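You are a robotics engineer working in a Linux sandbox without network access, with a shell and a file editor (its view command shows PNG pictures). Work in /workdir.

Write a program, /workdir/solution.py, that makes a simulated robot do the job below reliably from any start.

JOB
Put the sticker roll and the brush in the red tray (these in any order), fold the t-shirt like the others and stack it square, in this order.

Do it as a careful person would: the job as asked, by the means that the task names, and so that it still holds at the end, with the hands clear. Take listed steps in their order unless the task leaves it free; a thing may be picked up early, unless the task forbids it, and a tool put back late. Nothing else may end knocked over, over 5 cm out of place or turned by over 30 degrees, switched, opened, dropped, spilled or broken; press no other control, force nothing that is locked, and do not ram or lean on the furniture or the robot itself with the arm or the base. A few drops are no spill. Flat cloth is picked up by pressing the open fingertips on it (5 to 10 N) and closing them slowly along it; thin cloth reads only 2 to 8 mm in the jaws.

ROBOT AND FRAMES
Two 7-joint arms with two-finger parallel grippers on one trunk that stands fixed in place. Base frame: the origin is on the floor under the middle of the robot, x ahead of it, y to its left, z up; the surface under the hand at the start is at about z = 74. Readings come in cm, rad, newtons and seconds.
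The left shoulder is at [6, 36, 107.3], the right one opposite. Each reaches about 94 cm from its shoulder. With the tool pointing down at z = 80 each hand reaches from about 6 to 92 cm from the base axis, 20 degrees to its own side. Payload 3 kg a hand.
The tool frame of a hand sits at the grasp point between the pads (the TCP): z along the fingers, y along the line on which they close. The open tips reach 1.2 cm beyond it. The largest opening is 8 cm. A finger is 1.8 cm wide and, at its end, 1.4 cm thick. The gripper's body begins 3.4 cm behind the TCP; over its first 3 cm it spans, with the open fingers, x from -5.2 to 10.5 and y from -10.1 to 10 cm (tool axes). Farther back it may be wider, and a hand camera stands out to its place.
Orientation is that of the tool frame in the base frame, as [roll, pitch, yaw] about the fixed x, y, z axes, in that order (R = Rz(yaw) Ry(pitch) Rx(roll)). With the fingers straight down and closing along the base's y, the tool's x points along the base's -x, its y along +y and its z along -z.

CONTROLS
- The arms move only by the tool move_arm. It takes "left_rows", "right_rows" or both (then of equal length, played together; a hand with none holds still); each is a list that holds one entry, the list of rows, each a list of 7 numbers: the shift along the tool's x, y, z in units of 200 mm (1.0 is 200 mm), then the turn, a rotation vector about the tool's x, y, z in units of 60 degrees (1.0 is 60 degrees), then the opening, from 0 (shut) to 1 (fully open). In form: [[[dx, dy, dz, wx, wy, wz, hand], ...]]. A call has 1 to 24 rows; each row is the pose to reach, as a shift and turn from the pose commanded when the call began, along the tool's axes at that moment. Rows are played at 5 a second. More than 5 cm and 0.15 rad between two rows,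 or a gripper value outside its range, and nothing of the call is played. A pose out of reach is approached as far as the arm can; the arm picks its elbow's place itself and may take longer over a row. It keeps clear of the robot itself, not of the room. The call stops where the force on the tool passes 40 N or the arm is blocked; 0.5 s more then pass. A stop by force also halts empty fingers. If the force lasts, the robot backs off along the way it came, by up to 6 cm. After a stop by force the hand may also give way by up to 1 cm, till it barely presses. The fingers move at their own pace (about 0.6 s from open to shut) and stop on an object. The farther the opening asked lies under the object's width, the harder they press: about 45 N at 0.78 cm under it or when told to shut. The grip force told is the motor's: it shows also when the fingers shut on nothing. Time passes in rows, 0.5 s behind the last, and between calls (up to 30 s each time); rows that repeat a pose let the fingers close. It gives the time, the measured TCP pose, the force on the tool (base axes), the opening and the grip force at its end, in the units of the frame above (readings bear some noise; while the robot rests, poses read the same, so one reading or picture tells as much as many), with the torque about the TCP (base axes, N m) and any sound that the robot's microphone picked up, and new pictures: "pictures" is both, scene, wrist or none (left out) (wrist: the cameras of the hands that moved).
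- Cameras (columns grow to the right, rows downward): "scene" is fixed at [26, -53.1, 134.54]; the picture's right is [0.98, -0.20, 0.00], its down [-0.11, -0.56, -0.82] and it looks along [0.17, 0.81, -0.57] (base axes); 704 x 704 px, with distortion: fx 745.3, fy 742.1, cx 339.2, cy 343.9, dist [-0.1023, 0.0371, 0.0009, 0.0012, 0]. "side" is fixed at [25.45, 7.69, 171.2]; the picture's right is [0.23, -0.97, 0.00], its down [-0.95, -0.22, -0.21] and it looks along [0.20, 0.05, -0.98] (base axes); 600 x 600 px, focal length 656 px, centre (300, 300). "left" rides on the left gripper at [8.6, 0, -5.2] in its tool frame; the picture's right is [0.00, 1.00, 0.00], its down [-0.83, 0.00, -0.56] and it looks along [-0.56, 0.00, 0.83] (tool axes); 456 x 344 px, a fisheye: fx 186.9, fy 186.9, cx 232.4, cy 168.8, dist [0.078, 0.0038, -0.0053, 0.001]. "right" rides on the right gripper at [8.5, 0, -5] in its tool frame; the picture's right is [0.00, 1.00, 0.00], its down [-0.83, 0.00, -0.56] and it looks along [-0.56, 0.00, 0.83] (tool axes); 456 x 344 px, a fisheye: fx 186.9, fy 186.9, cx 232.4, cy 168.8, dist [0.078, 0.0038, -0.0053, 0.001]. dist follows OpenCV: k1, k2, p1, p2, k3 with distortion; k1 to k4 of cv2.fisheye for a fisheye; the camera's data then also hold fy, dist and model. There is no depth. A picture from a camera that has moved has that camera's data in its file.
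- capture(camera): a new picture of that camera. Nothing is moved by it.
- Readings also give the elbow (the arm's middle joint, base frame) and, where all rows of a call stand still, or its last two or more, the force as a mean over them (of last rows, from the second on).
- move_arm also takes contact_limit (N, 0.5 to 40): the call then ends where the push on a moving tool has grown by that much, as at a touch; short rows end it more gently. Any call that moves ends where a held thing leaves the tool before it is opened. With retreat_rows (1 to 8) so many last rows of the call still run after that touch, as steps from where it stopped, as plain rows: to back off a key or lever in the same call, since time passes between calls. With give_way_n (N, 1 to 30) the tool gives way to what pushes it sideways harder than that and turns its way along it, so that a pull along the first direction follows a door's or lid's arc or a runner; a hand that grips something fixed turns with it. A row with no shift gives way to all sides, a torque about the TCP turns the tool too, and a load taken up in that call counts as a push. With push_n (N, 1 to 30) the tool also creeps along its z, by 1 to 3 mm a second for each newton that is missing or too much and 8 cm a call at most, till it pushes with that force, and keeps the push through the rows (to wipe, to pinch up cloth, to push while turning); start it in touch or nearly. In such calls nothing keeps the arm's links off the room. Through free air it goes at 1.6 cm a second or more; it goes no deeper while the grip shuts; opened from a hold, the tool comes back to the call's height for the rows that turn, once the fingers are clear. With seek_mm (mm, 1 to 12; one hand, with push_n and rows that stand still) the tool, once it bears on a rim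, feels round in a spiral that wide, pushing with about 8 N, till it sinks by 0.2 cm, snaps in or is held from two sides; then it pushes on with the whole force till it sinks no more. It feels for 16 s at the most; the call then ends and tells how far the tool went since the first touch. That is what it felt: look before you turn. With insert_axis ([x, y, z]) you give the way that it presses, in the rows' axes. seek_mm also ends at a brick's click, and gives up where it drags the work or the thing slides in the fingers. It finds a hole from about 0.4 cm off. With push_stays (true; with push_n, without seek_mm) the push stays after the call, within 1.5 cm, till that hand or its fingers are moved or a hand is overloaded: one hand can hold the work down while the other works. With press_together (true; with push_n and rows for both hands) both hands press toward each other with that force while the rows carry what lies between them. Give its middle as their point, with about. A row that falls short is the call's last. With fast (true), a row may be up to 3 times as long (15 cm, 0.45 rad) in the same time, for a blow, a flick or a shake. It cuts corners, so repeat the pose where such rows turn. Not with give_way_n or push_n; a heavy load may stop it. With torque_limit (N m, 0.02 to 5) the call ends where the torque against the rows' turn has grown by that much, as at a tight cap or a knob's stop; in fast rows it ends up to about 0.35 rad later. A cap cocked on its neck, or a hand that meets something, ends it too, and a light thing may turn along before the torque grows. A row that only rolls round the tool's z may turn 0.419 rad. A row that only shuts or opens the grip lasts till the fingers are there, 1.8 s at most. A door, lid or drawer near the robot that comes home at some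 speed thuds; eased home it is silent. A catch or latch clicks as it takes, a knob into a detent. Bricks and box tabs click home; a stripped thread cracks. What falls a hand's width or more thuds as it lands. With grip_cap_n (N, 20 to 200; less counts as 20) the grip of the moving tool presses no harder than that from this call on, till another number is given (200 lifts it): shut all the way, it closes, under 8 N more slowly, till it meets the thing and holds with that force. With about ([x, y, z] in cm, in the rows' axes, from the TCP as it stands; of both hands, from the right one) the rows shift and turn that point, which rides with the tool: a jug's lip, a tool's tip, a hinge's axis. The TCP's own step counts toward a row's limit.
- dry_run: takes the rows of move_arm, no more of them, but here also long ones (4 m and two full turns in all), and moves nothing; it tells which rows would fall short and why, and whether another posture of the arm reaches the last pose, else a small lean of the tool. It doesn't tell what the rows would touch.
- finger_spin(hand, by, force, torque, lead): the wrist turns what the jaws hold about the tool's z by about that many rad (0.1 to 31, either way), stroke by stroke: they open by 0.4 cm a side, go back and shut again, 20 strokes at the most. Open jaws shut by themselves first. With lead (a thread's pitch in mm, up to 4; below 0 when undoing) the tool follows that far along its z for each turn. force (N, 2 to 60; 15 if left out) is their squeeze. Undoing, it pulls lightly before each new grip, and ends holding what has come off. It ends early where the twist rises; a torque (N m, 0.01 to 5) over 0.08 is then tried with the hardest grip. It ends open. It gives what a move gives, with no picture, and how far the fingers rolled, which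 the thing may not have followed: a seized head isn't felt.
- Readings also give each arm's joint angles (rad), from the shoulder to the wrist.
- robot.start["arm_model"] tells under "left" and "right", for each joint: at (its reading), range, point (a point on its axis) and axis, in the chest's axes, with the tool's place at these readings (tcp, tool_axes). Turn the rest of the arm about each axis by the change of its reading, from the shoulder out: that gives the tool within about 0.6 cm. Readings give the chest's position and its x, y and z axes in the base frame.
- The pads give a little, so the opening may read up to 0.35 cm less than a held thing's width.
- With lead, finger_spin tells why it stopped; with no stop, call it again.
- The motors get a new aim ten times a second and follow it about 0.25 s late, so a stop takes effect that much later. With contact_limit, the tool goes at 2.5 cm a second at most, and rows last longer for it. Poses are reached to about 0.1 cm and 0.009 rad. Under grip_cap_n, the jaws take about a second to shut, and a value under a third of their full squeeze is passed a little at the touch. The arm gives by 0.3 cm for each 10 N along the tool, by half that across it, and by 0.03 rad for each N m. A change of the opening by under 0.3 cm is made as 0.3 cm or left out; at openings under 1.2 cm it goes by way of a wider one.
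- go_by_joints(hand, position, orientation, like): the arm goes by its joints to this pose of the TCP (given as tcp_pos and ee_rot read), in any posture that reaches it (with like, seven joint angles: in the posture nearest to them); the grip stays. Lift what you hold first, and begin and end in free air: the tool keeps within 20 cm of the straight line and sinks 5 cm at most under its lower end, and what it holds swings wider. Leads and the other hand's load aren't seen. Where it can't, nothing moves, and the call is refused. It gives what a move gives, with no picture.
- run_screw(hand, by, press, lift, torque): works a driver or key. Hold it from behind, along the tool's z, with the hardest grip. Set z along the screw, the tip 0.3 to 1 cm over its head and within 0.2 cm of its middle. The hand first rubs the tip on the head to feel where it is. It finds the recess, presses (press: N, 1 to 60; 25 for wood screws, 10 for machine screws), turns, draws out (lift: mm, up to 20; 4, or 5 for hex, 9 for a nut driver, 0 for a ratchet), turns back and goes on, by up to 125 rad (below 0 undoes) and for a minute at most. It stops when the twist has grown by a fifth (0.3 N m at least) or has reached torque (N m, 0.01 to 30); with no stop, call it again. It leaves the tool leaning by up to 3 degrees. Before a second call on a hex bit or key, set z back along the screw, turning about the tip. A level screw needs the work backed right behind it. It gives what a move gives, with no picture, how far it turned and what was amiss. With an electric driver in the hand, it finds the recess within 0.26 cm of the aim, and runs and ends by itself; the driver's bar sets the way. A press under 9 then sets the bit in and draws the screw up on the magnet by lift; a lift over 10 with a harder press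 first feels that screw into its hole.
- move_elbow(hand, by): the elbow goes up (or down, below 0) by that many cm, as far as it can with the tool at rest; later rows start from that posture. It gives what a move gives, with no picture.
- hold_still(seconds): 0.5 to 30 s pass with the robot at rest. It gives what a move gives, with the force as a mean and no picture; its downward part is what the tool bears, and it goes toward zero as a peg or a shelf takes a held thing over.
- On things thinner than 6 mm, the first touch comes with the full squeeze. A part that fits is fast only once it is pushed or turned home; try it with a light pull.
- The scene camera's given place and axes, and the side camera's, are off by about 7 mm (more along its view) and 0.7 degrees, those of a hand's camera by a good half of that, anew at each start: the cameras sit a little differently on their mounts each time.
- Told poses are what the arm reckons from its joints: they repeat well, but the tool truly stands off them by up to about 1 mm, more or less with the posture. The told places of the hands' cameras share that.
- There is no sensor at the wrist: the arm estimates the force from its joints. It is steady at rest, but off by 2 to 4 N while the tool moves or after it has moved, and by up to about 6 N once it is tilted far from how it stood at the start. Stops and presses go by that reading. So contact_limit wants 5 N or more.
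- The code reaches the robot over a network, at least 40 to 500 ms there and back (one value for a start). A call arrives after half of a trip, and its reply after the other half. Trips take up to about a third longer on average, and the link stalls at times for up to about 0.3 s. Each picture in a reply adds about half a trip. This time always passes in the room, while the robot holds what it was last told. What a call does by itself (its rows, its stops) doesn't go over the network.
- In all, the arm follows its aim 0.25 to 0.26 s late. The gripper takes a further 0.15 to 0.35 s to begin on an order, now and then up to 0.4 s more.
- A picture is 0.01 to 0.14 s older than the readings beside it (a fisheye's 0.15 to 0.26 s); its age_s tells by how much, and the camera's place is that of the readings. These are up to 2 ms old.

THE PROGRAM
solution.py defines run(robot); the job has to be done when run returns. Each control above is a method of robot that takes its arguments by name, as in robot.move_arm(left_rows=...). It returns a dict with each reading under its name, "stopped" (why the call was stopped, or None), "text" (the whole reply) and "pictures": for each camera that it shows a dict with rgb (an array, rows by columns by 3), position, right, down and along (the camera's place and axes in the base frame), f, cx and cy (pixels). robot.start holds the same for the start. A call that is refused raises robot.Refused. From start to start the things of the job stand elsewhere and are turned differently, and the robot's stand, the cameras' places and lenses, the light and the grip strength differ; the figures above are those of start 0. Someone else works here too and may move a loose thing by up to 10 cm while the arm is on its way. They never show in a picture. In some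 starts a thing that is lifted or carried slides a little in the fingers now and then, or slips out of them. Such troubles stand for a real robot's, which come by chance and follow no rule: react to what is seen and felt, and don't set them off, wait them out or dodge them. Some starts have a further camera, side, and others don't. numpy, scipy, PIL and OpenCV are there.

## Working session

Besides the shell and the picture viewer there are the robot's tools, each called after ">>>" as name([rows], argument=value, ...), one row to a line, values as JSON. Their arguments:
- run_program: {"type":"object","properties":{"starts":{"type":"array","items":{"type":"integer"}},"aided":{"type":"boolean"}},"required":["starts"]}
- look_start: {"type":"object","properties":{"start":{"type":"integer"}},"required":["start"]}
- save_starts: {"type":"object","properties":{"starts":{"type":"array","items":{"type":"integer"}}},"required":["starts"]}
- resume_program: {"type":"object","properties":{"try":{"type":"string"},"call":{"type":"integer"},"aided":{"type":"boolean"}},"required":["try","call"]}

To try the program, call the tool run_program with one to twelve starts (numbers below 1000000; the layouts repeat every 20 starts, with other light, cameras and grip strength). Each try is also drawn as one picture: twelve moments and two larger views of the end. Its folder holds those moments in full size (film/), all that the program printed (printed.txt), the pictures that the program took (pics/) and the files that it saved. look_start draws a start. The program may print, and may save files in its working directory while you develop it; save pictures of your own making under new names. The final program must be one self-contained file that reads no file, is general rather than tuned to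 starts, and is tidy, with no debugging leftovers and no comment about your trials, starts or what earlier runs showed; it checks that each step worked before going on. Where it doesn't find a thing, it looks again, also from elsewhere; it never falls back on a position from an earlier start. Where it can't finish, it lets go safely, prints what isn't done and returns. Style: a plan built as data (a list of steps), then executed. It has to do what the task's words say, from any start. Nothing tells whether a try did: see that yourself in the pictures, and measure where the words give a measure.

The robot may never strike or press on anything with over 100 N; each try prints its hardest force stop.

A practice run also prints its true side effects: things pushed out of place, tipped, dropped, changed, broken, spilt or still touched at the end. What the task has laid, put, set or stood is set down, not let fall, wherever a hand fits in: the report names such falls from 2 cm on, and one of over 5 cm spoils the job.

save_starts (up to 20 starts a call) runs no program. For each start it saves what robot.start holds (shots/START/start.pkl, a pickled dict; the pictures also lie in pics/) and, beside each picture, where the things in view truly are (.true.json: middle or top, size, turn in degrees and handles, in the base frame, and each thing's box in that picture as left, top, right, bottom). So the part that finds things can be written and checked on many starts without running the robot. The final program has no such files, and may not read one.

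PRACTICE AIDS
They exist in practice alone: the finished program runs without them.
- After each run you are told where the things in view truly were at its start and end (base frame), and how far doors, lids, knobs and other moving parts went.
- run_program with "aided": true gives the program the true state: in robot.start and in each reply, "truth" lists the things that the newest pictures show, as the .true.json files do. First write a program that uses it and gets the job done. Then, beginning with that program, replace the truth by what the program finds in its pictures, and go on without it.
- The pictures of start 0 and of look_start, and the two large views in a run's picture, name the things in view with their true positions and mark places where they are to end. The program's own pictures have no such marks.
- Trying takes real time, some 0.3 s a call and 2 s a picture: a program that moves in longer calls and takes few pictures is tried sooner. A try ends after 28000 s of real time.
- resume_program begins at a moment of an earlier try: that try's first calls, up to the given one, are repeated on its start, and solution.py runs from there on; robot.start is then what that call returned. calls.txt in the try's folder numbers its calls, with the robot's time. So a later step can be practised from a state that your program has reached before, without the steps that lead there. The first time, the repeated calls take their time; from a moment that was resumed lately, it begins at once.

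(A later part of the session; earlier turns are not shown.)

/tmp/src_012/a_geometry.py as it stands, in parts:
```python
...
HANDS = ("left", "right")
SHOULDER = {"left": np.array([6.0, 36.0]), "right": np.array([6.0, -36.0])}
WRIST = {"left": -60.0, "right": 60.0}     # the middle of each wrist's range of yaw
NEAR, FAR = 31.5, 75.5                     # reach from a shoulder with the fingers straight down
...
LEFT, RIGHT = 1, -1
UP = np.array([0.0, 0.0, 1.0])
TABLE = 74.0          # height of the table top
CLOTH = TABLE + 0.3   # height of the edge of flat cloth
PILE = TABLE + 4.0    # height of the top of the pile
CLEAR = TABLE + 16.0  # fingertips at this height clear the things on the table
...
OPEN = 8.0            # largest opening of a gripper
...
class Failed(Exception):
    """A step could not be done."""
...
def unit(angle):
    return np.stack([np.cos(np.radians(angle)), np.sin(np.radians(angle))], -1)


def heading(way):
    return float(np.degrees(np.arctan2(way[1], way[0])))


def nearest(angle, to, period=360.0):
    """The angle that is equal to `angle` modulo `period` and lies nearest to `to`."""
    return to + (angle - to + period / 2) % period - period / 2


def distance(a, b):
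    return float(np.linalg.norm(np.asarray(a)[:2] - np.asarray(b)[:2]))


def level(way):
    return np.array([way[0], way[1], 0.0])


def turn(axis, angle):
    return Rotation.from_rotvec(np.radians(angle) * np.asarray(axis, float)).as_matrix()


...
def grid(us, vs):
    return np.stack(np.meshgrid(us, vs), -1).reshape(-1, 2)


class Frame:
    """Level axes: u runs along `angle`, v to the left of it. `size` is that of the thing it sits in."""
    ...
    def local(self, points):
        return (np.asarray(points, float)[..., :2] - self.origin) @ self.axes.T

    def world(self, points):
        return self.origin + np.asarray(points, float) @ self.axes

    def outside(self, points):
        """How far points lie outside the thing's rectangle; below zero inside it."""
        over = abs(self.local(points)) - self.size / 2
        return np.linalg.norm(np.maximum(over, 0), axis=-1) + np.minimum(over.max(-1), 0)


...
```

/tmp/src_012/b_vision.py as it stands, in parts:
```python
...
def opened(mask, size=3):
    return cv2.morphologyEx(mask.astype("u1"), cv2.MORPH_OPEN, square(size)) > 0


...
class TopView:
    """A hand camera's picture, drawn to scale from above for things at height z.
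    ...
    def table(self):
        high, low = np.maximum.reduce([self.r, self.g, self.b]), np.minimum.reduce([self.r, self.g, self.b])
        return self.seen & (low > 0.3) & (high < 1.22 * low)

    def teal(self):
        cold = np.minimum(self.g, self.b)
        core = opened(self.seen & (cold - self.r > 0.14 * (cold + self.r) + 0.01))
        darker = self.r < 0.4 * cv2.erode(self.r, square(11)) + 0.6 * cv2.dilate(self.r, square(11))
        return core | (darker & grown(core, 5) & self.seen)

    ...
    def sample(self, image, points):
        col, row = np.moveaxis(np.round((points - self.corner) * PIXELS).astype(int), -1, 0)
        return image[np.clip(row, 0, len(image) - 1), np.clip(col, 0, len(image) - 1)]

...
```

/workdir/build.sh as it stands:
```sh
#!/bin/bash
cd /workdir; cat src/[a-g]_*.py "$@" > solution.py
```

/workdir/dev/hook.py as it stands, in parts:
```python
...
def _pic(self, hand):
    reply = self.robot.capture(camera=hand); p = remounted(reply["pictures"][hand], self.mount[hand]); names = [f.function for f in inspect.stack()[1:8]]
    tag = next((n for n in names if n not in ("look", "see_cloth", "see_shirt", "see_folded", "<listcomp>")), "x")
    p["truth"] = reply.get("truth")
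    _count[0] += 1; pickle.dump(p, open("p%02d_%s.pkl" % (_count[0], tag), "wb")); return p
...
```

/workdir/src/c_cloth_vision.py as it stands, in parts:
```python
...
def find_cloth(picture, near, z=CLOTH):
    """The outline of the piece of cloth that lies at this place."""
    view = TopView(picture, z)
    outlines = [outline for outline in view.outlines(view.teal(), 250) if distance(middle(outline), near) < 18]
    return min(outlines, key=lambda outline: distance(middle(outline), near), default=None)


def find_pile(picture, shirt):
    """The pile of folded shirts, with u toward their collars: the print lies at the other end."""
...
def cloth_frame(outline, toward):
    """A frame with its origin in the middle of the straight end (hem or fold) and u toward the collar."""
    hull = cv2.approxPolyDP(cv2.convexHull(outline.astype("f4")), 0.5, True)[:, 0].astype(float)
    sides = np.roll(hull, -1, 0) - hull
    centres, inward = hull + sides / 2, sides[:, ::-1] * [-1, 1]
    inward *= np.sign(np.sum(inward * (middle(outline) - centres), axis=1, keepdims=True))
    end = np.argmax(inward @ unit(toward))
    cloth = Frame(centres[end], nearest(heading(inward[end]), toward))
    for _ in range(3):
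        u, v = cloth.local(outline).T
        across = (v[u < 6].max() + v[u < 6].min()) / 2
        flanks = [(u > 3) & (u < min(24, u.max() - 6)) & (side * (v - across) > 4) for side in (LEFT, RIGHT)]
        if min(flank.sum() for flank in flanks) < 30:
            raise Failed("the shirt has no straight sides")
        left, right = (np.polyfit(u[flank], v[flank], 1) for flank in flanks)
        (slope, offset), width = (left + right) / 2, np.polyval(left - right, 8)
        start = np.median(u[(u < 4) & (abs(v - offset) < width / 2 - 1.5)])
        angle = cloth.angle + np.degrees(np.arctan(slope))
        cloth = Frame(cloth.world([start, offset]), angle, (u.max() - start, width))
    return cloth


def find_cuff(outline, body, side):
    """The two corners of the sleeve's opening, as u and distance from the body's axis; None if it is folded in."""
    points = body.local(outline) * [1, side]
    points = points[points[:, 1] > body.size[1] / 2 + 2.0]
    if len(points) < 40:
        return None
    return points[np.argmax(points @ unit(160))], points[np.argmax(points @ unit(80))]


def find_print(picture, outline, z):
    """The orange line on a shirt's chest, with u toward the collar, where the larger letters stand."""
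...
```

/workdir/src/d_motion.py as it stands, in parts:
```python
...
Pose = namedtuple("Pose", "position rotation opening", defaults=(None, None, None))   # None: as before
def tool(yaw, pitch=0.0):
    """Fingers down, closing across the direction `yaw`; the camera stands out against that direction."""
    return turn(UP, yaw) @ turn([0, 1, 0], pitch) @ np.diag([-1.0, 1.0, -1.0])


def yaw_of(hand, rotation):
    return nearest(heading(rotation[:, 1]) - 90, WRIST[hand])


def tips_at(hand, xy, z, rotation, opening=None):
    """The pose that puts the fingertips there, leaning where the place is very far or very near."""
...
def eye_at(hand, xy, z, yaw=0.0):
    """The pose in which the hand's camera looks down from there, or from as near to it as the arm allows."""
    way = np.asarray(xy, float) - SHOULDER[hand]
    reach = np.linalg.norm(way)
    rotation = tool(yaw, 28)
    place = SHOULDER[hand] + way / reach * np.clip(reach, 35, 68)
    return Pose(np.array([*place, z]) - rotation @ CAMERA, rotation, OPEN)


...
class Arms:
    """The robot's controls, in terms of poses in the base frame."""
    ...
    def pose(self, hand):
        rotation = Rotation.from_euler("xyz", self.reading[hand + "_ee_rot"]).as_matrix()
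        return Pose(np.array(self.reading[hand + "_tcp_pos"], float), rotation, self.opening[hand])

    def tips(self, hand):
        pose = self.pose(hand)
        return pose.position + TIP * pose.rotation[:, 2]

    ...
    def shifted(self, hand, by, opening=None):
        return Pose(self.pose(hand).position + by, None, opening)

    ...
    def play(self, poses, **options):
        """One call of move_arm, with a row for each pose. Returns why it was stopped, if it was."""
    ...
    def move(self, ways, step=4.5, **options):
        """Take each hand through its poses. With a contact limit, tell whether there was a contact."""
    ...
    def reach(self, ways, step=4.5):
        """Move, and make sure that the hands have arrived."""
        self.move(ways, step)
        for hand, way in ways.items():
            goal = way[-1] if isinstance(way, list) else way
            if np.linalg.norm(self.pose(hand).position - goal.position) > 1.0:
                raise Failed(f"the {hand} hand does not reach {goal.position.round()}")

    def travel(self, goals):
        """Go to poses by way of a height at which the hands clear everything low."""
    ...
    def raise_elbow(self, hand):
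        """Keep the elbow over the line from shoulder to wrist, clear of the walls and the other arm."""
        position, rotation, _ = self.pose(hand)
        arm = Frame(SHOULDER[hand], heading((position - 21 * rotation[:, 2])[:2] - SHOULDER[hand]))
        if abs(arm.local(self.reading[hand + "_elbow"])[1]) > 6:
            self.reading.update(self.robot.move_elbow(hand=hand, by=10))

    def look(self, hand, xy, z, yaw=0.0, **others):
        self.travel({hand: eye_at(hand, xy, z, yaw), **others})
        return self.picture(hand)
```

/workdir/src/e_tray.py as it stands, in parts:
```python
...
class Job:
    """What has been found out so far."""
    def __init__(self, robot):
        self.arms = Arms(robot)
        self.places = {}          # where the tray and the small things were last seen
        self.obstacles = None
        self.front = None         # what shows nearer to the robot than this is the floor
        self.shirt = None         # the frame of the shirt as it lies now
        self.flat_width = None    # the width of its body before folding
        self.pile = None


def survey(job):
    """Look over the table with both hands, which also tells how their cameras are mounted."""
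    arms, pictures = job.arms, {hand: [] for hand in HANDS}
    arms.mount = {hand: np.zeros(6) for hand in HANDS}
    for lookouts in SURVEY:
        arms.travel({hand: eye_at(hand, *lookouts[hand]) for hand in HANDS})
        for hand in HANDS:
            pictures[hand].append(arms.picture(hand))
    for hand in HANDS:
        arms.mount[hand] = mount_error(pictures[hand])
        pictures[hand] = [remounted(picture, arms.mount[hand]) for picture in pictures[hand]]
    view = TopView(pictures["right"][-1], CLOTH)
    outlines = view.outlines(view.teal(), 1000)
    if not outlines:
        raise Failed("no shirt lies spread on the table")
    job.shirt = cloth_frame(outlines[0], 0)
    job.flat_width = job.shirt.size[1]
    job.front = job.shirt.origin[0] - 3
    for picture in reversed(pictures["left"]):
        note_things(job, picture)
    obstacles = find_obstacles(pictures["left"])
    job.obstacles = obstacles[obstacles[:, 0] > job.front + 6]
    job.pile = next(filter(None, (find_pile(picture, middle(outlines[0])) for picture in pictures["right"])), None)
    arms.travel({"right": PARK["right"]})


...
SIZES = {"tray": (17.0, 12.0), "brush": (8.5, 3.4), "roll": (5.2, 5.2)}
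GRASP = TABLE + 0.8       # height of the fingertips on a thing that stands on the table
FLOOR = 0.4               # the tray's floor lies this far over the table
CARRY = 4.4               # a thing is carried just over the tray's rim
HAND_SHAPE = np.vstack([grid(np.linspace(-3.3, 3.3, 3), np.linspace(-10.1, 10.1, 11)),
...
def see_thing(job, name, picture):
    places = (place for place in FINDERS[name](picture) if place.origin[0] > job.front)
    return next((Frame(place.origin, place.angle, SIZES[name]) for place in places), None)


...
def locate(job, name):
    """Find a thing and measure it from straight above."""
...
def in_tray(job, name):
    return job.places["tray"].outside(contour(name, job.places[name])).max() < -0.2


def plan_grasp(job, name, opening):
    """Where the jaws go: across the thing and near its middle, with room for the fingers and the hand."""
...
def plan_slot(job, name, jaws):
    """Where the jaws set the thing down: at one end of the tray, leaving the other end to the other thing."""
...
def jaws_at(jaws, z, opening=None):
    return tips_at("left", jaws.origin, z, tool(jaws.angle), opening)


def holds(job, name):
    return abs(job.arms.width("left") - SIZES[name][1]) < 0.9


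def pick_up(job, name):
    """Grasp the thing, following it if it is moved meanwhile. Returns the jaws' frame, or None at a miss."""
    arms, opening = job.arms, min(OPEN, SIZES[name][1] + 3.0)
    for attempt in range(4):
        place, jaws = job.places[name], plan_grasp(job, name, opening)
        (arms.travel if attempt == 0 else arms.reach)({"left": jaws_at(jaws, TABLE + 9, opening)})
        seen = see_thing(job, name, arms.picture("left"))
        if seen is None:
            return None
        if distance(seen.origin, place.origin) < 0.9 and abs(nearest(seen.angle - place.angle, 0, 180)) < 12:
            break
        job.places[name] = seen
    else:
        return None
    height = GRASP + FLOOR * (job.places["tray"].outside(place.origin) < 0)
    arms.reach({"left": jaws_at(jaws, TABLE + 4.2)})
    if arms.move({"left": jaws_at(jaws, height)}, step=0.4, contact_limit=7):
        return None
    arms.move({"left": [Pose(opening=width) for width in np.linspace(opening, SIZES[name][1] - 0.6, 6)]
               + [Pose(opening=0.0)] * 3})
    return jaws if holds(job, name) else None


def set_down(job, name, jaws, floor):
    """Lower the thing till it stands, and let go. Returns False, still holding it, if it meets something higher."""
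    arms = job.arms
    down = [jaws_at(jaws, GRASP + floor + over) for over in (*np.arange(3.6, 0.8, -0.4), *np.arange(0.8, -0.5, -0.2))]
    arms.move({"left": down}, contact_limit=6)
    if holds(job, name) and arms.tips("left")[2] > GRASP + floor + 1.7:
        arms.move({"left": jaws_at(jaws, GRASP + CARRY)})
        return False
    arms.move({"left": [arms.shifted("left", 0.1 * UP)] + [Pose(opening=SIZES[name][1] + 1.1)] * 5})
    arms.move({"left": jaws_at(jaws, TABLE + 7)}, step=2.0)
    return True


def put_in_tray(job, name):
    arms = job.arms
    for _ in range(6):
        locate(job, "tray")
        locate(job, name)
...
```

```bash
cd /workdir; cp -r src /tmp/src_013; cat > /tmp/exp.py <<'EOF'

def run(robot):
    arms = Arms(robot)
    arms.travel({"right": tips_at("right", (59, -46), 92, tool(-30), 3), "left": tips_at("left", (34, 0), 90, tool(0), 3)})
    for pitch in (0, 8, 15, -8):
        out = []
        arms.travel({"left": tips_at("left", (34, -10), 84, tool(0, pitch), 3)})
        for y in (-28, -31, -34, -37):
            goal = tips_at("left", (26.5, y), 76, tool(0, pitch), 3)
            arms.move({"left": [goal._replace(position=goal.position + 3 * UP), goal]})
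            out.append((y, round(float(np.linalg.norm(arms.pose("left").position - goal.position)), 1)))
        print(pitch, tool(0, pitch)[:, 2].round(2), out, arms.reading["left_elbow"])
    print([ (t.get("name"), t.get("size")) for t in robot.start["truth"]] if isinstance(robot.start["truth"], list) else robot.start["truth"])
EOF
./build.sh /tmp/exp.py
```

```text
(no output)
```

>>> run_program(starts=[12], aided=true)

```text
start 12: the program ran to its end; ended at 45 s after 24 calls; force stops 0; side effects: none; picture: runs/014_start12/film.png
truly, at the start (base frame, cm): sticker roll middle [51.1, 10.7, 75.5], turned 172.0 degrees; red tray top [33.0, 13.0, 74.4], turned 90.0 degrees; brush middle [46.0, 20.5, 75.2], turned -118.0 degrees; teal t-shirt middle [50.9, -23.0, 74.2], its own corners (two of the hem, then the upper outer ends) [[24.9, -41.2, 74.2], [24.9, -4.8, 74.3], [63.6, 4.5, 74.3], [63.6, -50.4, 74.3]], the middle of its top edge [73.3, -23.0, 74.2], 100% lying open; box lid middle [81.0, 29.0, 84.2], turned -86.0 degrees; shoe box middle [81.0, 29.0, 79.8], turned -86.0 degrees; red tray middle [33.0, 13.0, 75.5], turned -90.0 degrees
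truly, at the end (base frame, cm): sticker roll middle [51.1, 10.7, 75.5], turned 172.0 degrees; red tray top [33.0, 13.0, 74.4], turned 90.0 degrees; brush middle [46.0, 20.5, 75.2], turned -118.0 degrees; teal t-shirt middle [50.9, -23.0, 74.2], its own corners (two of the hem, then the upper outer ends) [[24.9, -41.2, 74.2], [24.9, -4.8, 74.3], [63.6, 4.5, 74.3], [63.6, -50.4, 74.3]], the middle of its top edge [73.3, -23.0, 74.2], 100% lying open; folded teal t-shirt middle [41.9, -63.8, 77.1], turned -89.0 degrees; folded teal t-shirt middle [42.7, -63.3, 75.0], turned -91.0 degrees; red tray middle [33.0, 13.0, 75.5], turned -90.0 degrees
0 [ 0.  0. -1.] [(-28, 0.1), (-31, 0.0), (-34, 0.1), (-37, 0.4)] [18.4, 6.8, 115.1]
8 [-0.14  0.   -0.99] [(-28, 0.1), (-31, 0.1), (-34, 0.1), (-37, 0.0)] [19.79, 7.11, 113.52]
15 [-0.26  0.   -0.97] [(-28, 0.1), (-31, 0.1), (-34, 0.1), (-37, 0.1)] [19.8, 6.8, 112.41]
-8 [ 0.14  0.   -0.99] [(-28, 0.1), (-31, 2.7), (-34, 3.9), (-37, 6.4)] [16.08, 9.08, 122.81]
[('sticker roll', [5.2, 5.2, 3.0]), ('red tray', [15.6, 10.6]), ('brush', [8.5, 3.4, 2.4]), ('teal t-shirt', None), ('box lid', [31.9, 19.9, 3.6]), ('shoe box', [31.1, 19.1, 11.6]), ('red tray', [17.0, 12.0, 3.0])]
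```

```bash
cd /workdir; python3 - <<'EOF'
import re
def sub(f, a, b):
    s = open(f).read(); assert s.count(a) == 1, (f, a, s.count(a)); open(f, 'w').write(s.replace(a, b))
f='src/c_cloth_vision.py'
sub(f, '''        (slope, offset), width = (left + right) / 2, np.polyval(left - right, 8)
        start''', '''        slope, width = (left[0] + right[0]) / 2, np.polyval(left - right, 8)
        if abs(left[0] - right[0]) > 0.14:    # one side is askew: go by the one that is square to the end
            slope = min(left[0], right[0], key=abs)
        offset = np.polyval(left + right, 8) / 2 - 8 * slope
        start''')
sub(f, '''def find_cuff(outline, body, side):
    """The two corners of the sleeve's opening, as u and distance from the body's axis; None if it is folded in."""
    points = body.local(outline) * [1, side]
    points = points[points[:, 1] > body.size[1] / 2 + 2.0]
''', '''def find_cuff(points, beyond):
    """The two corners of the opening of a sleeve that lies beyond this v; None if there is none."""
    points = points[(points[:, 0] > 20) & (points[:, 1] > beyond)]
''')
f='src/d_motion.py'
sub(f, "np.clip(reach, 35, 68)", "np.clip(reach, 35, 65)")
sub(f, '''        self.move(ways, step)
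        for hand, way in ways.items():
            goal = way[-1] if isinstance(way, list) else way
            if np.linalg.norm(self.pose(hand).position - goal.position) > 1.0:
                raise Failed(f"the {hand} hand does not reach {goal.position.round()}")
''', '''        goals = {hand: way[-1] if isinstance(way, list) else way for hand, way in ways.items()}
        for attempt in (ways, goals):
            self.move(attempt, step)
            if all(np.linalg.norm(self.pose(hand).position - goal.position) < 1.0 for hand, goal in goals.items()):
                return
        raise Failed("a hand does not reach its place")

    def part(self):
        """If the hands stand close together, lift them and take each to its own side."""
        if distance(self.tips("left"), self.tips("right")) < 36:
            lifts = {hand: UP * max(0, CLEAR - self.tips(hand)[2]) for hand in HANDS}
            self.move({hand: [self.shifted(hand, lifts[hand]), self.shifted(hand, lifts[hand] + [0, 11 * side, 0])]
                       for hand, side in zip(HANDS, (LEFT, RIGHT))})
''')
f='src/e_tray.py'
sub(f, '''        self.flat_width = None    # the width of its body before folding
''', '''        self.outline = None       # its outline
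        self.flat = None          # the length and width of its body before folding
''')
sub(f, "job.flat_width = job.shirt.size[1]", "job.flat = job.shirt.size")
sub(f, "CARRY = 4.4               # a thing is carried just over the tray's rim", "CARRY = 6.0               # a thing carried this high clears the tray's rim even if it sags in the fingers")
s=open(f).read()
s=s[:s.index('def pick_up')]+'''def pick_up(job, name):
    """Grasp the thing, following it if it is moved meanwhile. Returns the frame of the jaws."""
    arms, opening = job.arms, min(OPEN, SIZES[name][1] + 3.0)
    for attempt in range(4):
        place, jaws = job.places[name], plan_grasp(job, name, opening)
        (arms.travel if attempt == 0 else arms.reach)({"left": jaws_at(jaws, TABLE + 9, opening)})
        seen = see_thing(job, name, arms.picture("left"))
        if seen is None:
            raise Failed(f"the {name} is no longer under the hand")
        if distance(seen.origin, place.origin) < 0.9 and abs(nearest(seen.angle - place.angle, 0, 180)) < 12:
            break
        job.places[name] = seen
    else:
        raise Failed(f"the {name} does not stay in one place")
    height = GRASP + FLOOR * (job.places["tray"].outside(place.origin) < 0)
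    arms.reach({"left": jaws_at(jaws, TABLE + 4.2)})
    if arms.move({"left": jaws_at(jaws, height)}, step=0.4, contact_limit=7):
        raise Failed("the fingers meet something on their way down")
    arms.move({"left": [Pose(opening=width) for width in np.linspace(opening, SIZES[name][1] - 0.6, 6)]
               + [Pose(opening=0.0)] * 3})
    if not holds(job, name):
        raise Failed(f"the {name} is not in the fingers")
    return jaws


def lower(job, jaws, floor):
    """Lower the thing till it bears on something. Returns how much earlier than expected that was."""
    overs = (*np.arange(CARRY - 1.6, 0.9, -0.4), *np.arange(0.8, -0.5, -0.2))
    job.arms.move({"left": [jaws_at(jaws, GRASP + floor + over) for over in overs]}, contact_limit=6)
    return job.arms.tips("left")[2] - GRASP - floor


def put_in_tray(job, name):
    """Carry the thing into the tray. If something is in its way there, put it back to start afresh."""
    arms, jaws = job.arms, pick_up(job, name)
    slot = plan_slot(job, name, jaws)
    try:
        arms.reach({"left": [jaws_at(jaws, GRASP + CARRY), jaws_at(slot, GRASP + CARRY)]}, step=2.5)
        if holds(job, name) and lower(job, slot, FLOOR) > 1.7 and holds(job, name):
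            arms.reach({"left": [jaws_at(slot, GRASP + CARRY), jaws_at(jaws, GRASP + CARRY)]}, step=2.5)
            lower(job, jaws, 0.0)
    finally:
        job.places[name] = Frame(arms.tips("left")[:2], 0, SIZES[name])
    arms.move({"left": [arms.shifted("left", 0.1 * UP)] + [Pose(opening=SIZES[name][1] + 1.1)] * 5})
    arms.move({"left": arms.shifted("left", 6 * UP)}, step=2.0)


def lies_in_tray(job, name):
    locate(job, "tray")
    locate(job, name)
    return in_tray(job, name)


'''
open(f,'w').write(s)
EOF
cat > src/f_cloth.py <<'EOF'
# ---------------------------------------------------------------- handling cloth

Pinch = namedtuple("Pinch", "edge outward rotation opening depth")   # the inner finger lands `depth` inside the edge
HELD = 0.06           # jaws that read less than this hold no cloth
SPREAD = 0.5          # each hand pulls an edge taut by this much
LAYER = 0.28          # thickness of the flat shirt
STUB = 2.1            # a pinched edge falls this far beyond the fingers
STROKE = 0.4          # fingers that stroke an edge flat pass this far over the cloth
LIFT = 10.0           # how high the folded shirt's leading edge is held on its way onto the pile
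ROLL, BACK = 13.0, -6.0
GAP = 4.5             # between the pile and the folded shirt that is lined up behind it


def tilted(rotation, outward, angle):
    """The hand tilted so that its outer finger is the lower one."""
    return turn(np.cross(UP, level(outward)), angle) @ rotation


def pinch(arms, pinches, thickness=0.3, push=7):
    """Press the open fingers on the cloth and close them along it, the inner finger staying where it is."""
    def over(hand, height):
        edge, outward, rotation, opening, depth = pinches[hand]
        return tips_at(hand, edge - outward * (depth - opening / 2), TABLE + thickness + height, rotation, opening)

    arms.travel({hand: over(hand, 5) for hand in pinches})
    for _ in range(3):
        arms.reach({hand: [over(hand, height) for height in (2.5, 1.6, 0.7, 0.3)] for hand in pinches})
        arms.play({hand: [arms.pose(hand)] * 5 for hand in pinches}, push_n=push)
        count = int(np.ceil(4 + 1.1 * max(grip.opening for grip in pinches.values())))
        closing = {}
        for hand, grip in pinches.items():
            position, rotation, opening = arms.pose(hand)
            closing[hand] = [Pose(position - level(grip.outward) * opening / 2 * min(1, k / count), rotation,
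                                  opening * max(0, 1 - (k + 1) / count)) for k in range(count + 2)]
        arms.play(closing, push_n=push)
        pinches = {hand: grip._replace(opening=grip.opening + 1, depth=grip.depth + 1)
                   for hand, grip in pinches.items() if arms.width(hand) < HELD}
        if not pinches:
            return
        arms.move({hand: arms.shifted(hand, 2.5 * UP) for hand in pinches})
    raise Failed("the fingers take up no cloth")


def carry_cloth(arms, ways):
    """Carry pinched cloth, trying the grip on the first stretch, from where it can still be laid back."""
    arms.move({hand: way[:1] for hand, way in ways.items()}, step=3.0)
    if min(arms.width(hand) for hand in ways) < HELD:
        raise Failed("the cloth has slipped out of the fingers")
    arms.move({hand: way[1:] for hand, way in ways.items()}, step=3.0)


def let_go(arms, strokes, opening):
    """Open the hands and stroke the pinched edges flat with the trailing fingers, each along its way at its height."""
    arms.move({hand: Pose(opening=opening) for hand in strokes})
    ways = {}
    for hand, (way, z) in strokes.items():
        rotation = tool(yaw_of(hand, arms.pose(hand).rotation))
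        ways[hand] = [tips_at(hand, arms.tips(hand)[:2] + way * length, z + STROKE + height, rotation)
                      for length, height in ((-0.6, 0), (-0.6, 0), (5, 0), (6, 2), (6, 8))]
    arms.move(ways, step=1.8)
    arms.part()


def slide(arms, frames, top, opening):
    """Press the right hand's open fingers on cloth and take it along through the frames."""
    twist = nearest(0, WRIST["right"] - (frames[0].angle + frames[-1].angle) / 2, 180)

    def pose(frame, z):
        return tips_at("right", frame.origin, z, tool(frame.angle + twist), opening)

    arms.travel({"right": pose(frames[0], top + 3)})
    arms.reach({"right": pose(frames[0], top + 0.3)}, step=1.0)
    arms.play({"right": [arms.pose("right")] * 8}, push_n=5)
    z = arms.tips("right")[2]
    way = [pose(Frame(a.origin + share * (b.origin - a.origin), a.angle + share * (b.angle - a.angle)), z)
           for a, b in zip(frames, frames[1:]) for share in np.linspace(0, 1, 9)[1:]]
    arms.move({"right": way + way[-1:]}, step=2.0, push_n=5)
    arms.move({"right": arms.shifted("right", 6 * UP)})


class BothHands:
    """Two hands side by side at the corners of the near end of a piece of cloth, closing along its length."""

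    def __init__(self, arms, cloth):
        self.arms, self.cloth = arms, cloth
        self.across = {"left": cloth.size[1] / 2 - 2.4, "right": 2.4 - cloth.size[1] / 2}
        self.rotation = {"left": tool(cloth.angle - 90), "right": tool(cloth.angle + 90)}

    def pose(self, hand, u, z, apart, opening=None):
        v = self.across[hand] + apart * np.sign(self.across[hand])
        return tips_at(hand, self.cloth.world([u, v]), z, self.rotation[hand], opening)

    def pinch(self, opening, thickness, tilt=0.0):
        """Take the edge at u = 0. The hands turn while they are still well apart."""
        outward = -self.cloth.axes[0]
        self.arms.travel({hand: self.pose(hand, 6, CLEAR + 4, 11, opening) for hand in HANDS})
        pinch(self.arms, {hand: Pinch(self.cloth.world([0, self.across[hand]]), outward,
                                      tilted(self.rotation[hand], outward, tilt), opening, 3.6)
                          for hand in HANDS}, thickness)

    def ways(self, path):
        """The ways that take the edge through (u, height) points, holding it taut."""
        return {hand: [self.pose(hand, u, TABLE + height, SPREAD * min(1, height / 8 + (k > 0)))
                       for k, (u, height) in enumerate(path)] for hand in HANDS}

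    def let_go(self, opening):
        let_go(self.arms, {hand: (self.cloth.axes[0], TABLE + 5.4 * LAYER) for hand in HANDS}, opening)


# ---------------------------------------------------------------- folding

def centre(cloth):
    return Frame(cloth.world([cloth.size[0] / 2, 0]), cloth.angle, cloth.size)


def see_shirt(job):
    """Measure the shirt from above, or else from higher up. Returns the print, if that shows."""
    near = centre(job.shirt).origin
    z, height = (CLOTH, 118) if job.shirt.size[0] > 0.7 * job.flat[0] else (TABLE + 1.0, 110)
    for shift, rise in (((0, 0), 0), ((-6, -8), 6), ((-6, 8), 6)):
        picture = job.arms.look("right", near + shift, height + rise, left=PARK["left"])
        outline = find_cloth(picture, near, z)
        if outline is not None:
            chest = find_print(picture, outline, z)
            job.outline, job.shirt = outline, cloth_frame(outline, (chest or job.shirt).angle)
            return chest
    raise Failed("the shirt is not to be seen")


def fold_line(job, side):
    """How far from the shirt's axis a side is folded, so that both folds leave the pile's width. The left is first."""
    wanted = np.clip(job.pile.size[1] + 1.0 if job.pile else 0, 0.56 * job.flat[1], 0.58 * job.flat[1])
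    kept = (job.flat[1] + wanted) / 2 + 0.4 if side == LEFT else wanted + 0.3
    return kept - job.shirt.size[1] / 2


def side_grips(job, side):
    """Where each hand takes what still lies beyond the fold line: the place in the shirt's frame and the edge's slant."""
    points, line, grips = job.shirt.local(job.outline) * [1, side], fold_line(job, side), {}
    hem = points[abs(points[:, 0] - 2.6) < 1, 1].max(initial=0)
    if hem > line + 4.5:
        grips["left"] = np.array([2.6, hem]), 0.0
    cuff = find_cuff(points, max(line + 4.5, job.shirt.size[1] / 2 + 2))
    if cuff is not None:
        grips["right"] = cuff[0] + (0.6 if side == LEFT else 0.7) * (cuff[1] - cuff[0]), heading(cuff[1] - cuff[0])
    return grips


def side_is_in(job, side):
    see_shirt(job)
    return not side_grips(job, side)


def fold_side(job, side):
    """Fold one side in: the left hand takes the hem's corner and the right hand the cuff."""
    arms, body, line, grips = job.arms, job.shirt, fold_line(job, side), side_grips(job, side)
    short = -32 - body.world([0, -body.size[1] / 2])[1]    # the left hand has to reach the right side later
    drag = np.clip(short, 4, 12) if side == LEFT and short > 0.5 and len(grips) == 2 else 0.0
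    under = {"left": 0.0, "right": 0.9 if side == RIGHT else 0.0}    # the second sleeve lands on the first
    pitch = {"left": 10 if side == RIGHT and body.origin[0] < 28 else 0, "right": 0}    # to clear the trunk

    def place(u, v):
        return body.world([u, side * v])

    def outward(slant):
        return unit(body.angle + side * (slant + 90))

    def rotation(hand, slant):
        return tool(body.angle + side * slant, pitch[hand])

    pinch(arms, {hand: Pinch(place(*edge), outward(slant), rotation(hand, slant), 3.0, 3.3)
                 for hand, (edge, slant) in grips.items()})
    ways = {}
    for hand, (_, slant) in grips.items():
        u, v = body.local(arms.tips(hand)) * [1, side]
        path = [(v + k * (drag - 1), min(3.6, 7 * k), 0) for k in (0.25, 0.5, 0.75, 1.0) if drag]
        for angle in range(60 if drag else 15, 181, 15):
            across, up = (v - line) * unit(angle)
            path.append((drag + line + across, 0.85 * up + (1.4 + under[hand]) * angle / 180, angle / 180))
        ways[hand] = [tips_at(hand, place(u, at), CLOTH + height, rotation(hand, slant * (1 - 2 * done)))
                      for at, height, done in path]
    carry_cloth(arms, ways)
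    job.shirt = Frame(place(0, drag), body.angle, body.size)
    let_go(arms, {hand: (-outward(-slant), TABLE + 3 * LAYER + 0.4 * under[hand])
                  for hand, (_, slant) in grips.items()}, 3.2)


def hem_distance(strip, by):
    """From the right shoulder to the hem's corner, were the strip slid away by so much."""
    return distance(strip.world([2 + by, 2.4 - strip.size[1] / 2]), SHOULDER["right"])


def hem_is_in_reach(job):
    see_shirt(job)
    return hem_distance(job.shirt, 0) > NEAR - 2.5


def slide_away(job):
    """Slide the strip away from the robot by its collar."""
    strip = job.shirt
    by = np.interp(NEAR + 0.5, [hem_distance(strip, by) for by in range(13)], range(13))
    slide(job.arms, [Frame(strip.world([strip.size[0] - 3.4 + u, 0]), strip.angle) for u in (0, by)], CLOTH, 4.0)


def far_end(picture, strip):
    """How far along the strip its cloth still lies on the table."""
    view = TopView(picture, CLOTH, 60)
    u, v = strip.local(view.xy[opened(view.teal())]).T
    lying = (abs(v) < 8) & (u < strip.size[0] + 2)
    if lying.sum() < 500:
        raise Failed("the shirt's other end is not to be seen")
    return u[lying].max()


def is_halved(job):
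    see_shirt(job)
    return job.shirt.size[0] < 0.62 * job.flat[0]


def fold_in_half(job):
    """Lift the hem, which draws the collar nearer, see where the collar lies and lay the hem on it."""
    arms, strip, hands = job.arms, job.shirt, BothHands(job.arms, job.shirt)
    length, width = strip.size
    if length < 0.9 * job.flat[0] or not 0.48 < width / job.flat[1] < 0.7:
        raise Failed(f"the shirt is no smooth strip: it measures {length:.0f} by {width:.0f} cm")
    hands.pinch(3.2, 0.7)
    carry_cloth(arms, hands.ways([(3.2, 3.3), (0, 0.55 * length), (0, 0.55 * length)]))
    fold, radius = far_end(arms.picture("right"), strip) - length / 2, length / 2 - 3.2
    arc = [(fold + radius * ahead, 2.0 * angle / 90 + 0.9 * radius * up ** 1.3)
           for angle in (15, 30, 45, 60, 70, 80, 86, 90) for up, ahead in [abs(unit(angle))]]
    arms.move(hands.ways([(fold - 4, 0.95 * radius), *arc]), step=3.0)
    job.shirt = Frame(strip.world([fold, 0]), strip.angle, (length / 2, width))
    hands.let_go(3.6)


def is_face_up(job):
    return see_shirt(job) is not None


def turn_over(job):
    """Take the folded shirt by its fold and roll it over, away from the robot: it lands face up."""
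    folded, hands = job.shirt, BothHands(job.arms, job.shirt)
    end = BACK + 2 * folded.size[0] - ROLL + 1
    hands.pinch(4.5, 0.9, tilt=5)
    carry_cloth(job.arms, hands.ways([(3.0, 3.0), (BACK + 2, 0.75 * ROLL), (BACK, ROLL),
                                      (end - 0.9 * ROLL - 2, ROLL), (end, 1.9)]))
    job.shirt = Frame(folded.world([end + STUB, 0]), folded.angle + 180, folded.size)
    hands.let_go(4.0)


# ---------------------------------------------------------------- stacking

def see_pile(job):
    """Measure the pile from straight above."""
    lookouts = [job.shirt.origin * [0, 1] + beside for beside in PILE_SEARCH]
    for _ in range(len(lookouts) + 2):
        if job.pile is None and not lookouts:
            break
        above = job.pile.origin if job.pile else lookouts.pop(0)
        job.pile = find_pile(job.arms.look("right", above, 110, left=PARK["left"]), centre(job.shirt).origin)
        if job.pile and distance(job.pile.origin, above) < 3:
            return
    raise Failed("the pile is not to be seen")


def lining_up(job):
    """Where the fingers press on the folded shirt, and where that spot has to go."""
    pile, folded, press = job.pile, job.shirt, job.shirt.size[0] / 2 - 3
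    return (Frame(folded.world([press, 0]), nearest(folded.angle, pile.angle)),
            Frame(pile.world([pile.size[0] / 2 + GAP + press, 0]), pile.angle))


def is_lined_up(job):
    see_shirt(job)
    start, end = lining_up(job)
    return distance(start.origin, end.origin) < 1.5 and abs(start.angle - end.angle) < 4


def line_up(job):
    """Turn and slide the folded shirt on the table till it lies behind the pile, its fold toward it."""
    start, end = lining_up(job)
    detour = [Frame(start.origin - [4, 0], end.angle), Frame(end.world([0, 23]), end.angle)]
    slide(job.arms, [start, *detour * (distance(start.origin, end.origin) > 23), end], TABLE + 1.3, OPEN)
    job.shirt = Frame(end.world([3 - job.shirt.size[0] / 2, 0]), end.angle, job.shirt.size)


def see_stack(job):
    """The picture of the pile from above, and the outline of all cloth there."""
    picture = job.arms.look("right", job.pile.origin, 108, left=PARK["left"])
    outline = find_cloth(picture, job.pile.origin, PILE + 1.2)
    if outline is None:
        raise Failed("the pile is not to be seen")
    return picture, outline


def is_stacked(job):
    """No cloth is left where the folded shirt lay, and none hangs far off the pile."""
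    picture, outline = see_stack(job)
    view = TopView(picture, TABLE + 1.0)
    left_behind = view.sample(view.teal(), job.shirt.world(grid(range(2, 10), range(-6, 7)))).mean()
    return left_behind < 0.3 and job.pile.outside(outline).max() < 6


def stack(job):
    """Take the folded shirt by its fold and draw it straight onto the pile."""
    arms, pile = job.arms, job.pile
    if see_shirt(job) is None or job.shirt.size[0] > 0.62 * job.flat[0]:
        raise Failed("the folded shirt does not lie by itself, face up")
    folded, outward = job.shirt, -job.shirt.axes[0]
    pinch(arms, {"right": Pinch(folded.origin, outward, tilted(tool(folded.angle + 90), outward, 2), 4.5, 3.4)},
          thickness=0.9, push=8)
    end = STUB - folded.size[0] / 2
    start = pile.local(arms.tips("right"))[0]
    path = ((start - 0.5, TABLE + 4), (start - 2, TABLE + 1 + 0.75 * LIFT), (start - 5, TABLE + 1 + LIFT),
            (end + (TABLE + LIFT - PILE - 0.8) / 0.9, TABLE + 1 + LIFT), (end, PILE + 1.8))
    carry_cloth(arms, {"right": [tips_at("right", pile.world([u, 0]), z, tool(pile.angle + 90)) for u, z in path]})
    let_go(arms, {"right": (-pile.axes[0], PILE + 5 * LAYER)}, 4.5)


def is_square(job):
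    """Measure how the shirt lies on the pile, by its print."""
    pile, (picture, outline) = job.pile, see_stack(job)
    chest = find_print(picture, outline, PILE + 1.2)
    if chest is None:
        raise Failed("the shirt's print does not show")
    along = pile.local(outline)[:, 0]
    place = [(along.max() + along.min()) / 2, pile.local(chest.world([5.5, 0]))[1]]
    job.stacked = Frame(pile.world(place), nearest(chest.angle, pile.angle))
    return abs(job.stacked.angle - pile.angle) < 3 and pile.outside(outline).max() < 3


def square_up(job):
    slide(job.arms, [job.stacked, job.pile], PILE + 1.2, OPEN)


EOF
cat > src/g_plan.py <<'EOF'
# ---------------------------------------------------------------- the plan

# Places and turns from which the hand cameras look: (x, y), z and yaw.
SURVEY = [{"left": ((58, 20), 120, 0), "right": ((52, -48), 118, 0)},
          {"left": ((44, 12), 108, -100), "right": ((46, -36), 112, 120)},
          {"left": ((40, 20), 104, 0), "right": ((57, -20), 120, 0)}]
# The same for a search beside the shirt, the places being in the shirt's frame.
SEARCH = [((22, 40), 114, 0), ((16, 48), 106, -60), ((34, 34), 108, 0), ((30, 50), 108, 0), ((14, 22), 108, 0)]
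PILE_SEARCH = [(46, -36), (46, -50), (60, -42)]
PARK = {"left": tips_at("left", (50, 21), TABLE + 23, tool(-30), OPEN),
        "right": tips_at("right", (46, -38), TABLE + 26, tool(0), OPEN)}


def clear_hands(job):
    job.arms.travel(PARK)


def give_up(arms):
    """Lower whatever the hands hold till it rests, let go and lift the hands."""
    for hand in HANDS:
        try:
            if arms.opening[hand] == 0 and arms.width(hand) > HELD:
                down = arms.shifted(hand, UP * min(0, GRASP - arms.tips(hand)[2]))
                arms.move({hand: down}, step=0.5, contact_limit=6)
                arms.move({hand: [Pose(opening=min(OPEN, arms.width(hand) + 2))] * 5})
            arms.move({hand: arms.shifted(hand, UP * max(0, CLEAR - arms.tips(hand)[2]))})
            arms.raise_elbow(hand)
        except (Failed, arms.robot.Refused) as trouble:
            print(f"The {hand} hand could not be freed: {trouble}")
    try:
        arms.part()
    except (Failed, arms.robot.Refused) as trouble:
        print(f"The hands could not be parted: {trouble}")


# A step acts till its check passes, so many times at most. A step without a check verifies itself.
# If a step that is not vital stays unfinished, the plan goes on.
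Step = namedtuple("Step", "name action check arguments tries vital", defaults=(None, (), 3, True))
PLAN = [
    Step("look over the table", survey),
    Step("put the brush in the tray", put_in_tray, lies_in_tray, ("brush",), tries=7),
    Step("put the sticker roll in the tray", put_in_tray, lies_in_tray, ("roll",), tries=7),
    Step("fold the left side in", fold_side, side_is_in, (LEFT,)),
    Step("fold the right side in", fold_side, side_is_in, (RIGHT,)),
    Step("bring the hem within reach", slide_away, hem_is_in_reach, vital=False),
    Step("fold the shirt in half", fold_in_half, is_halved),
    Step("turn it face up", turn_over, is_face_up),
    Step("measure the pile", see_pile),
    Step("line the shirt up behind the pile", line_up, is_lined_up, vital=False),
    Step("draw it onto the pile", stack, is_stacked),
    Step("square it on the pile", square_up, is_square, tries=2, vital=False),
    Step("clear the hands", clear_hands),
]


def carry_out(job, step):
    """Tell whether the step got done."""
    for attempt in range(step.tries + 1):
        try:
            if step.check and step.check(job, *step.arguments):
                return True
            if attempt < step.tries:
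                step.action(job, *step.arguments)
                if not step.check:
                    return True
        except (Failed, job.arms.robot.Refused) as trouble:
            print(f"Trying to {step.name}: {trouble}")
            give_up(job.arms)
    return False


def run(robot):
    job, undone = Job(robot), []
    for index, step in enumerate(PLAN):
        if not carry_out(job, step):
            undone += PLAN[index:] if step.vital else [step]
            if step.vital:
                give_up(job.arms)
                break
    print("Not done: " + "; ".join(step.name for step in undone) if undone else "Done")
EOF
python3 - <<'EOF'
f='/workdir/src/e_tray.py'; s=open(f).read()
s=s.replace("        self.pile = None\n","        self.pile = None\n        self.stacked = None       # the frame of the shirt's middle on the pile\n"); open(f,'w').write(s)
f='/workdir/dev/hook.py'; s=open(f).read()
s=s.replace('("look", "see_cloth", "see_shirt", "see_folded", "<listcomp>")','("look", "see_stack", "see_shirt", "<listcomp>")')
s+='''

def _wrap(step):
    def check(job, *a):
        r = step.check(job, *a)
        if step.check in (is_halved, is_face_up, is_lined_up, hem_is_in_reach) and (r or step.check is is_lined_up):
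            print(step.check.__name__[3:9], job.shirt.origin.round(1), round(job.shirt.angle), job.shirt.size.round(1), end="; ")
        if step.check is is_square:
            pts = job.pile.local(_last[0])
            print("sq", job.pile.local(job.stacked.origin).round(1), round(job.stacked.angle - job.pile.angle, 1), "over", (pts.max(0) - job.pile.size / 2).round(1), (-pts.min(0) - job.pile.size / 2).round(1), end="; ")
        return r
    return step._replace(check=check) if step.check else step
_last, _ss = [None], see_stack
def see_stack(job):
    r = _ss(job); _last[0] = r[1]; return r
PLAN[:] = map(_wrap, PLAN)
'''
open(f,'w').write(s)
EOF
cat > dev/var.py <<'EOF'
VAR = {k: dict(LIFT=[7, 9, 11][i % 3], STROKE=[0.3, 0.5][i % 2]) for i, k in enumerate([0, 1, 17, 12, 9, 2, 3, 5, 10, 13, 14, 7])}
EOF
./build.sh dev/sigs.py dev/var.py dev/hook.py; cat dev/fake2.py | head -60; cd /tmp/w/r; python3 /workdir/dev/fake2.py 0 2 17 2>&1 | tail -30
```

```text
"""Kinematic stand-in with flat drawn pictures: catches crashes and refused rows before a real try."""
import sys, pickle, glob, json, numpy as np, cv2
from scipy.spatial.transform import Rotation as Rot
sys.path.insert(0, '/workdir/dev')
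def truth(s):
    T = {}
    for f in glob.glob(f'/workdir/shots/{s % 20}/pics/*.true.json'):
        for o in json.load(open(f))['things']:
            if 'centre' in o: T[o['name']] = o
    return T
def place(pts, c, a):
    a = np.radians(a); return np.array(c[:2]) + np.array(pts, float) @ [[np.cos(a), np.sin(a)], [-np.sin(a), np.cos(a)]]
def rect(l, w, u=0): return [(u - l / 2, -w / 2), (u + l / 2, -w / 2), (u + l / 2, w / 2), (u - l / 2, w / 2)]
def disc(r): return [(r * np.cos(a), r * np.sin(a)) for a in np.linspace(0, 6.28, 30)]
HALF = [(0, 18.2), (29, 18.2), (28.2, 21.7), (38.5, 28), (46, 15), (50.3, 6), (48.4, 0)]
FOLD = lambda v: [(0, v), (48, v), (50.3, 6), (48.4, 0)]
TEAL = (50, 115, 120)
class Fake:
    class Refused(Exception): pass
    def __init__(s, start):
        s.start = pickle.load(open(f'/workdir/shots/{start % 20}/start.pkl', 'rb')); s.st = dict(s.start); T = truth(start); s.T = T
        s.obj = {n: [np.array(T[k]['centre'][:2]), T[k]['yaw']] for n, k in (('roll', 'sticker roll'), ('brush', 'brush'), ('tray', 'red tray'))}
        s.x0, s.y0 = T['teal t-shirt']['corners'][0][0], T['teal t-shirt']['centre'][1]; s.stage = 0; s.held = {}; s.log = []
        s.pile = [np.array([s.x0 + 15, s.y0 - 40]), 10]; s.cam = s.start['pictures']['left']; c = s.cam
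        u, v = np.meshgrid(np.arange(456), np.arange(344)); a, b = (u - c['cx']) / c['f'], (v - c['cy']) / c['fy']; r = np.hypot(a, b) + 1e-9
        t = np.linspace(0, 1.5, 500); th = np.interp(r, t * np.polyval([*c['dist'][3::-1], 1], t * t), t)
        s.rays = np.stack([np.sin(th) * a / r, np.sin(th) * b / r, np.cos(th)], -1); s.hang = False; s.slid = False
    def layers(s):
        Y = s.y0 if s.stage == 0 else (s.y0 + np.clip(-14 - s.y0, 4, 12) if s.y0 < -14.5 else s.y0)
        l, r = (HALF if s.stage == 0 else FOLD(10.5)), (HALF if s.stage < 2 else FOLD(10.3))
        L = [(74, place(rect(20, 32), (s.x0 + 56, s.y0 + 52), 4), (30, 30, 30))]
        if s.stage < 3:
            pts = np.array(l + [(u, -v) for u, v in r[::-1]])
            if s.hang: pts = np.array(rect(25, 20.8, 17))
            L.append((74.3, place(pts, (s.x0, Y), 0), TEAL))
        if s.stage == 3: s.pack = [np.array([s.x0 + 18, Y]), 0]
        if s.stage == 4 and s.pack[1] == 0 and not s.slid: s.pack = [np.array([s.x0 + 28, Y]), 180]
        if s.stage in (3, 4): L.append((75, place(rect(25, 20.8), *s.pack), TEAL))
        L += [(77.8, place(p, *s.pile), c) for p, c in ((rect(23, 20), TEAL), (rect(3, 14, -3), (200, 200, 195)), (rect(0.8, 13, -6), (210, 160, 80)))]
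        L += [(77, place(rect(17, 12), *s.obj['tray']), (190, 60, 60)), (75.8, place(rect(8.5, 3.4), *s.obj['brush']), (160, 115, 75)),
              (77, place(disc(2.6), *s.obj['roll']), (220, 220, 215)), (77, place(disc(1.2), *s.obj['roll']), (60, 50, 40))]
        return L
    def capture(s, camera):
        R = Rot.from_euler('xyz', s.st[camera + '_ee_rot']).as_matrix(); p = np.array(s.st[camera + '_tcp_pos']) + R @ [8.5, 0, -5]
        ax = np.array([[0, 1, 0], [-0.829, 0, -0.559], [-0.559, 0, 0.829]]) @ R.T; d = s.rays @ ax; im = np.full((344, 456, 3), (185, 180, 165), 'u1')
        s.hang = len(s.held) == 2
        for z, poly, col in s.layers():
            q = p[:2] + d[..., :2] * ((z - p[2]) / np.minimum(d[..., 2], -1e-3))[..., None]; lo = poly.min(0) - 1
            m = np.zeros(tuple(((poly.max(0) + 1 - lo) * 10).astype(int)[::-1]), 'u1'); cv2.fillPoly(m, [np.round((poly - lo) * 10).astype('i4')], 1)
            q = ((q - lo) * 10).astype('f4'); im[cv2.remap(m, q[..., 0], q[..., 1], cv2.INTER_NEAREST) > 0] = col
        s.st['time_s'] += 0.5
        return dict(s.st, pictures={camera: dict(s.cam, rgb=im, position=p.tolist(), right=ax[0].tolist(), down=ax[1].tolist(), along=ax[2].tolist())})
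    def move_elbow(s, hand, by): return dict(s.st)
    def move_arm(s, **kw):
        json.dumps(kw); n = set(); cloth = any(v[0] == 'cloth' for v in s.held.values())
        for h in ('left', 'right'):
            if h + '_rows' not in kw: continue
            rows = np.array(kw[h + '_rows'][0]); assert 1 <= len(rows) <= 24; n.add(len(rows))
            full = np.vstack([np.zeros(7), rows]); assert rows[:, 6].min() >= 0 and rows[:, 6].max() <= 1
            assert np.linalg.norm(np.diff(full[:, :3], axis=0), axis=1).max() * 20 <= 5, 'step'
layout 0 {'LIFT': 7, 'STROKE': 0.3}
_is_in [30.  -7.9] 0 [50.2 20.8]; halved [35.4 -8.1] 0 [25.  20.8]; Trying to turn it face up: the shirt is not to be seen
Trying to turn it face up: the shirt is not to be seen
Not done: turn it face up; measure the pile; line the shirt up behind the pile; draw it onto the pile; square it on the pile; side view; clear the hands
== 0 time 249 [('roll', [-4.1, 0.0], 30), ('brush', [3.1, 0.0], 90)]
layout 2 {'LIFT': 11, 'STROKE': 0.5}
_is_in [ 34.9 -13.9] 0 [50.2 20.8]; halved [ 40.4 -14. ] 0 [25.  20.6]; Trying to turn it face up: the shirt is not to be seen
Trying to turn it face up: the shirt is not to be seen
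Not done: turn it face up; measure the pile; line the shirt up behind the pile; draw it onto the pile; square it on the pile; side view; clear the hands
== 2 time 248 [('roll', [-4.0, -0.1], 30), ('brush', [3.1, -0.0], 90)]
layout 17 {'LIFT': 11, 'STROKE': 0.3}
_is_in [ 34.9 -12.8] 0 [50.1 20.8]; halved [ 40.4 -12.9] 0 [25.1 20.7]; Trying to turn it face up: the shirt is not to be seen
Trying to turn it face up: the shirt is not to be seen
Not done: turn it face up; measure the pile; line the shirt up behind the pile; draw it onto the pile; square it on the pile; side view; clear the hands
== 17 time 248 [('roll', [2.5, 0.0], 30), ('brush', [-3.1, 0.1], 90)]
```

```bash
cd /workdir; sed -n 60,100p dev/fake2.py
```

```text
            assert np.linalg.norm(np.diff(full[:, :3], axis=0), axis=1).max() * 20 <= 5, 'step'
            r = Rot.from_rotvec(full[:, 3:6] * np.pi / 3); assert (r[:-1].inv() * r[1:]).magnitude().max() <= 0.15, 'turn'
            R = Rot.from_euler('xyz', s.st[h + '_ee_rot']); P = np.array(s.st[h + '_tcp_pos']) + R.apply(rows[:, :3] * 20); p = P[-1]
            if s.stage == 4 and 'push_n' in kw and rows[-1, 6] > 0.9:
                d = -np.degrees(r[-1].as_rotvec()[2]); s.pack = [place([s.pack[0] - s.st[h + '_tcp_pos'][:2]], p, d)[0], s.pack[1] + d]; s.slid = True
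            s.log += [(h, *q, *(R * r[k + 1]).as_quat(), rows[k, 6]) for k, q in enumerate(P)]
            s.st[h + '_tcp_pos'] = list(np.round(p, 2)); R = R * r[-1]; s.st[h + '_ee_rot'] = list(R.as_euler('xyz')); w = rows[-1, 6] * 8
            yaw = np.degrees(np.arctan2(*R.as_matrix()[1::-1, 1])) - 90
            if h not in s.held and w < 0.1:
                s.held[h] = ('cloth', 0.4)
                for k, size in (('roll', 5.2), ('brush', 3.4)):
                    if np.linalg.norm(s.obj[k][0] - p[:2]) < 3: s.held[h] = (k, size, place([s.obj[k][0] - p[:2]], (0, 0), -yaw)[0][0])
            if h in s.held:
                k = s.held[h]
                if k[0] != 'cloth': s.obj[k[0]] = [place([(k[2], 0)], p, yaw)[0], yaw]
                if w > k[1]: del s.held[h]
                w = max(w, k[1])
            s.st[h + '_gripper_width'] = w
        if cloth and not s.held: s.stage += 1
        assert len(n) == 1
        s.st['time_s'] += n.pop() / 5 + 0.8
        return dict(s.st, stopped=None, text='')
if __name__ == '__main__':
    for k in map(int, sys.argv[1:]):
        g = {}; exec(open('/workdir/solution.py').read(), g)
        f = Fake(k); g['run'](f); t = f.obj['tray']
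        print('==', k, 'time %.0f' % f.st['time_s'], [(n, place([f.obj[n][0] - t[0]], (0, 0), -t[1])[0].round(1).tolist(), round(f.obj[n][1] - t[1])) for n in ('roll', 'brush')])
        pickle.dump(f.log, open('/tmp/w/log.pkl', 'wb'))
```

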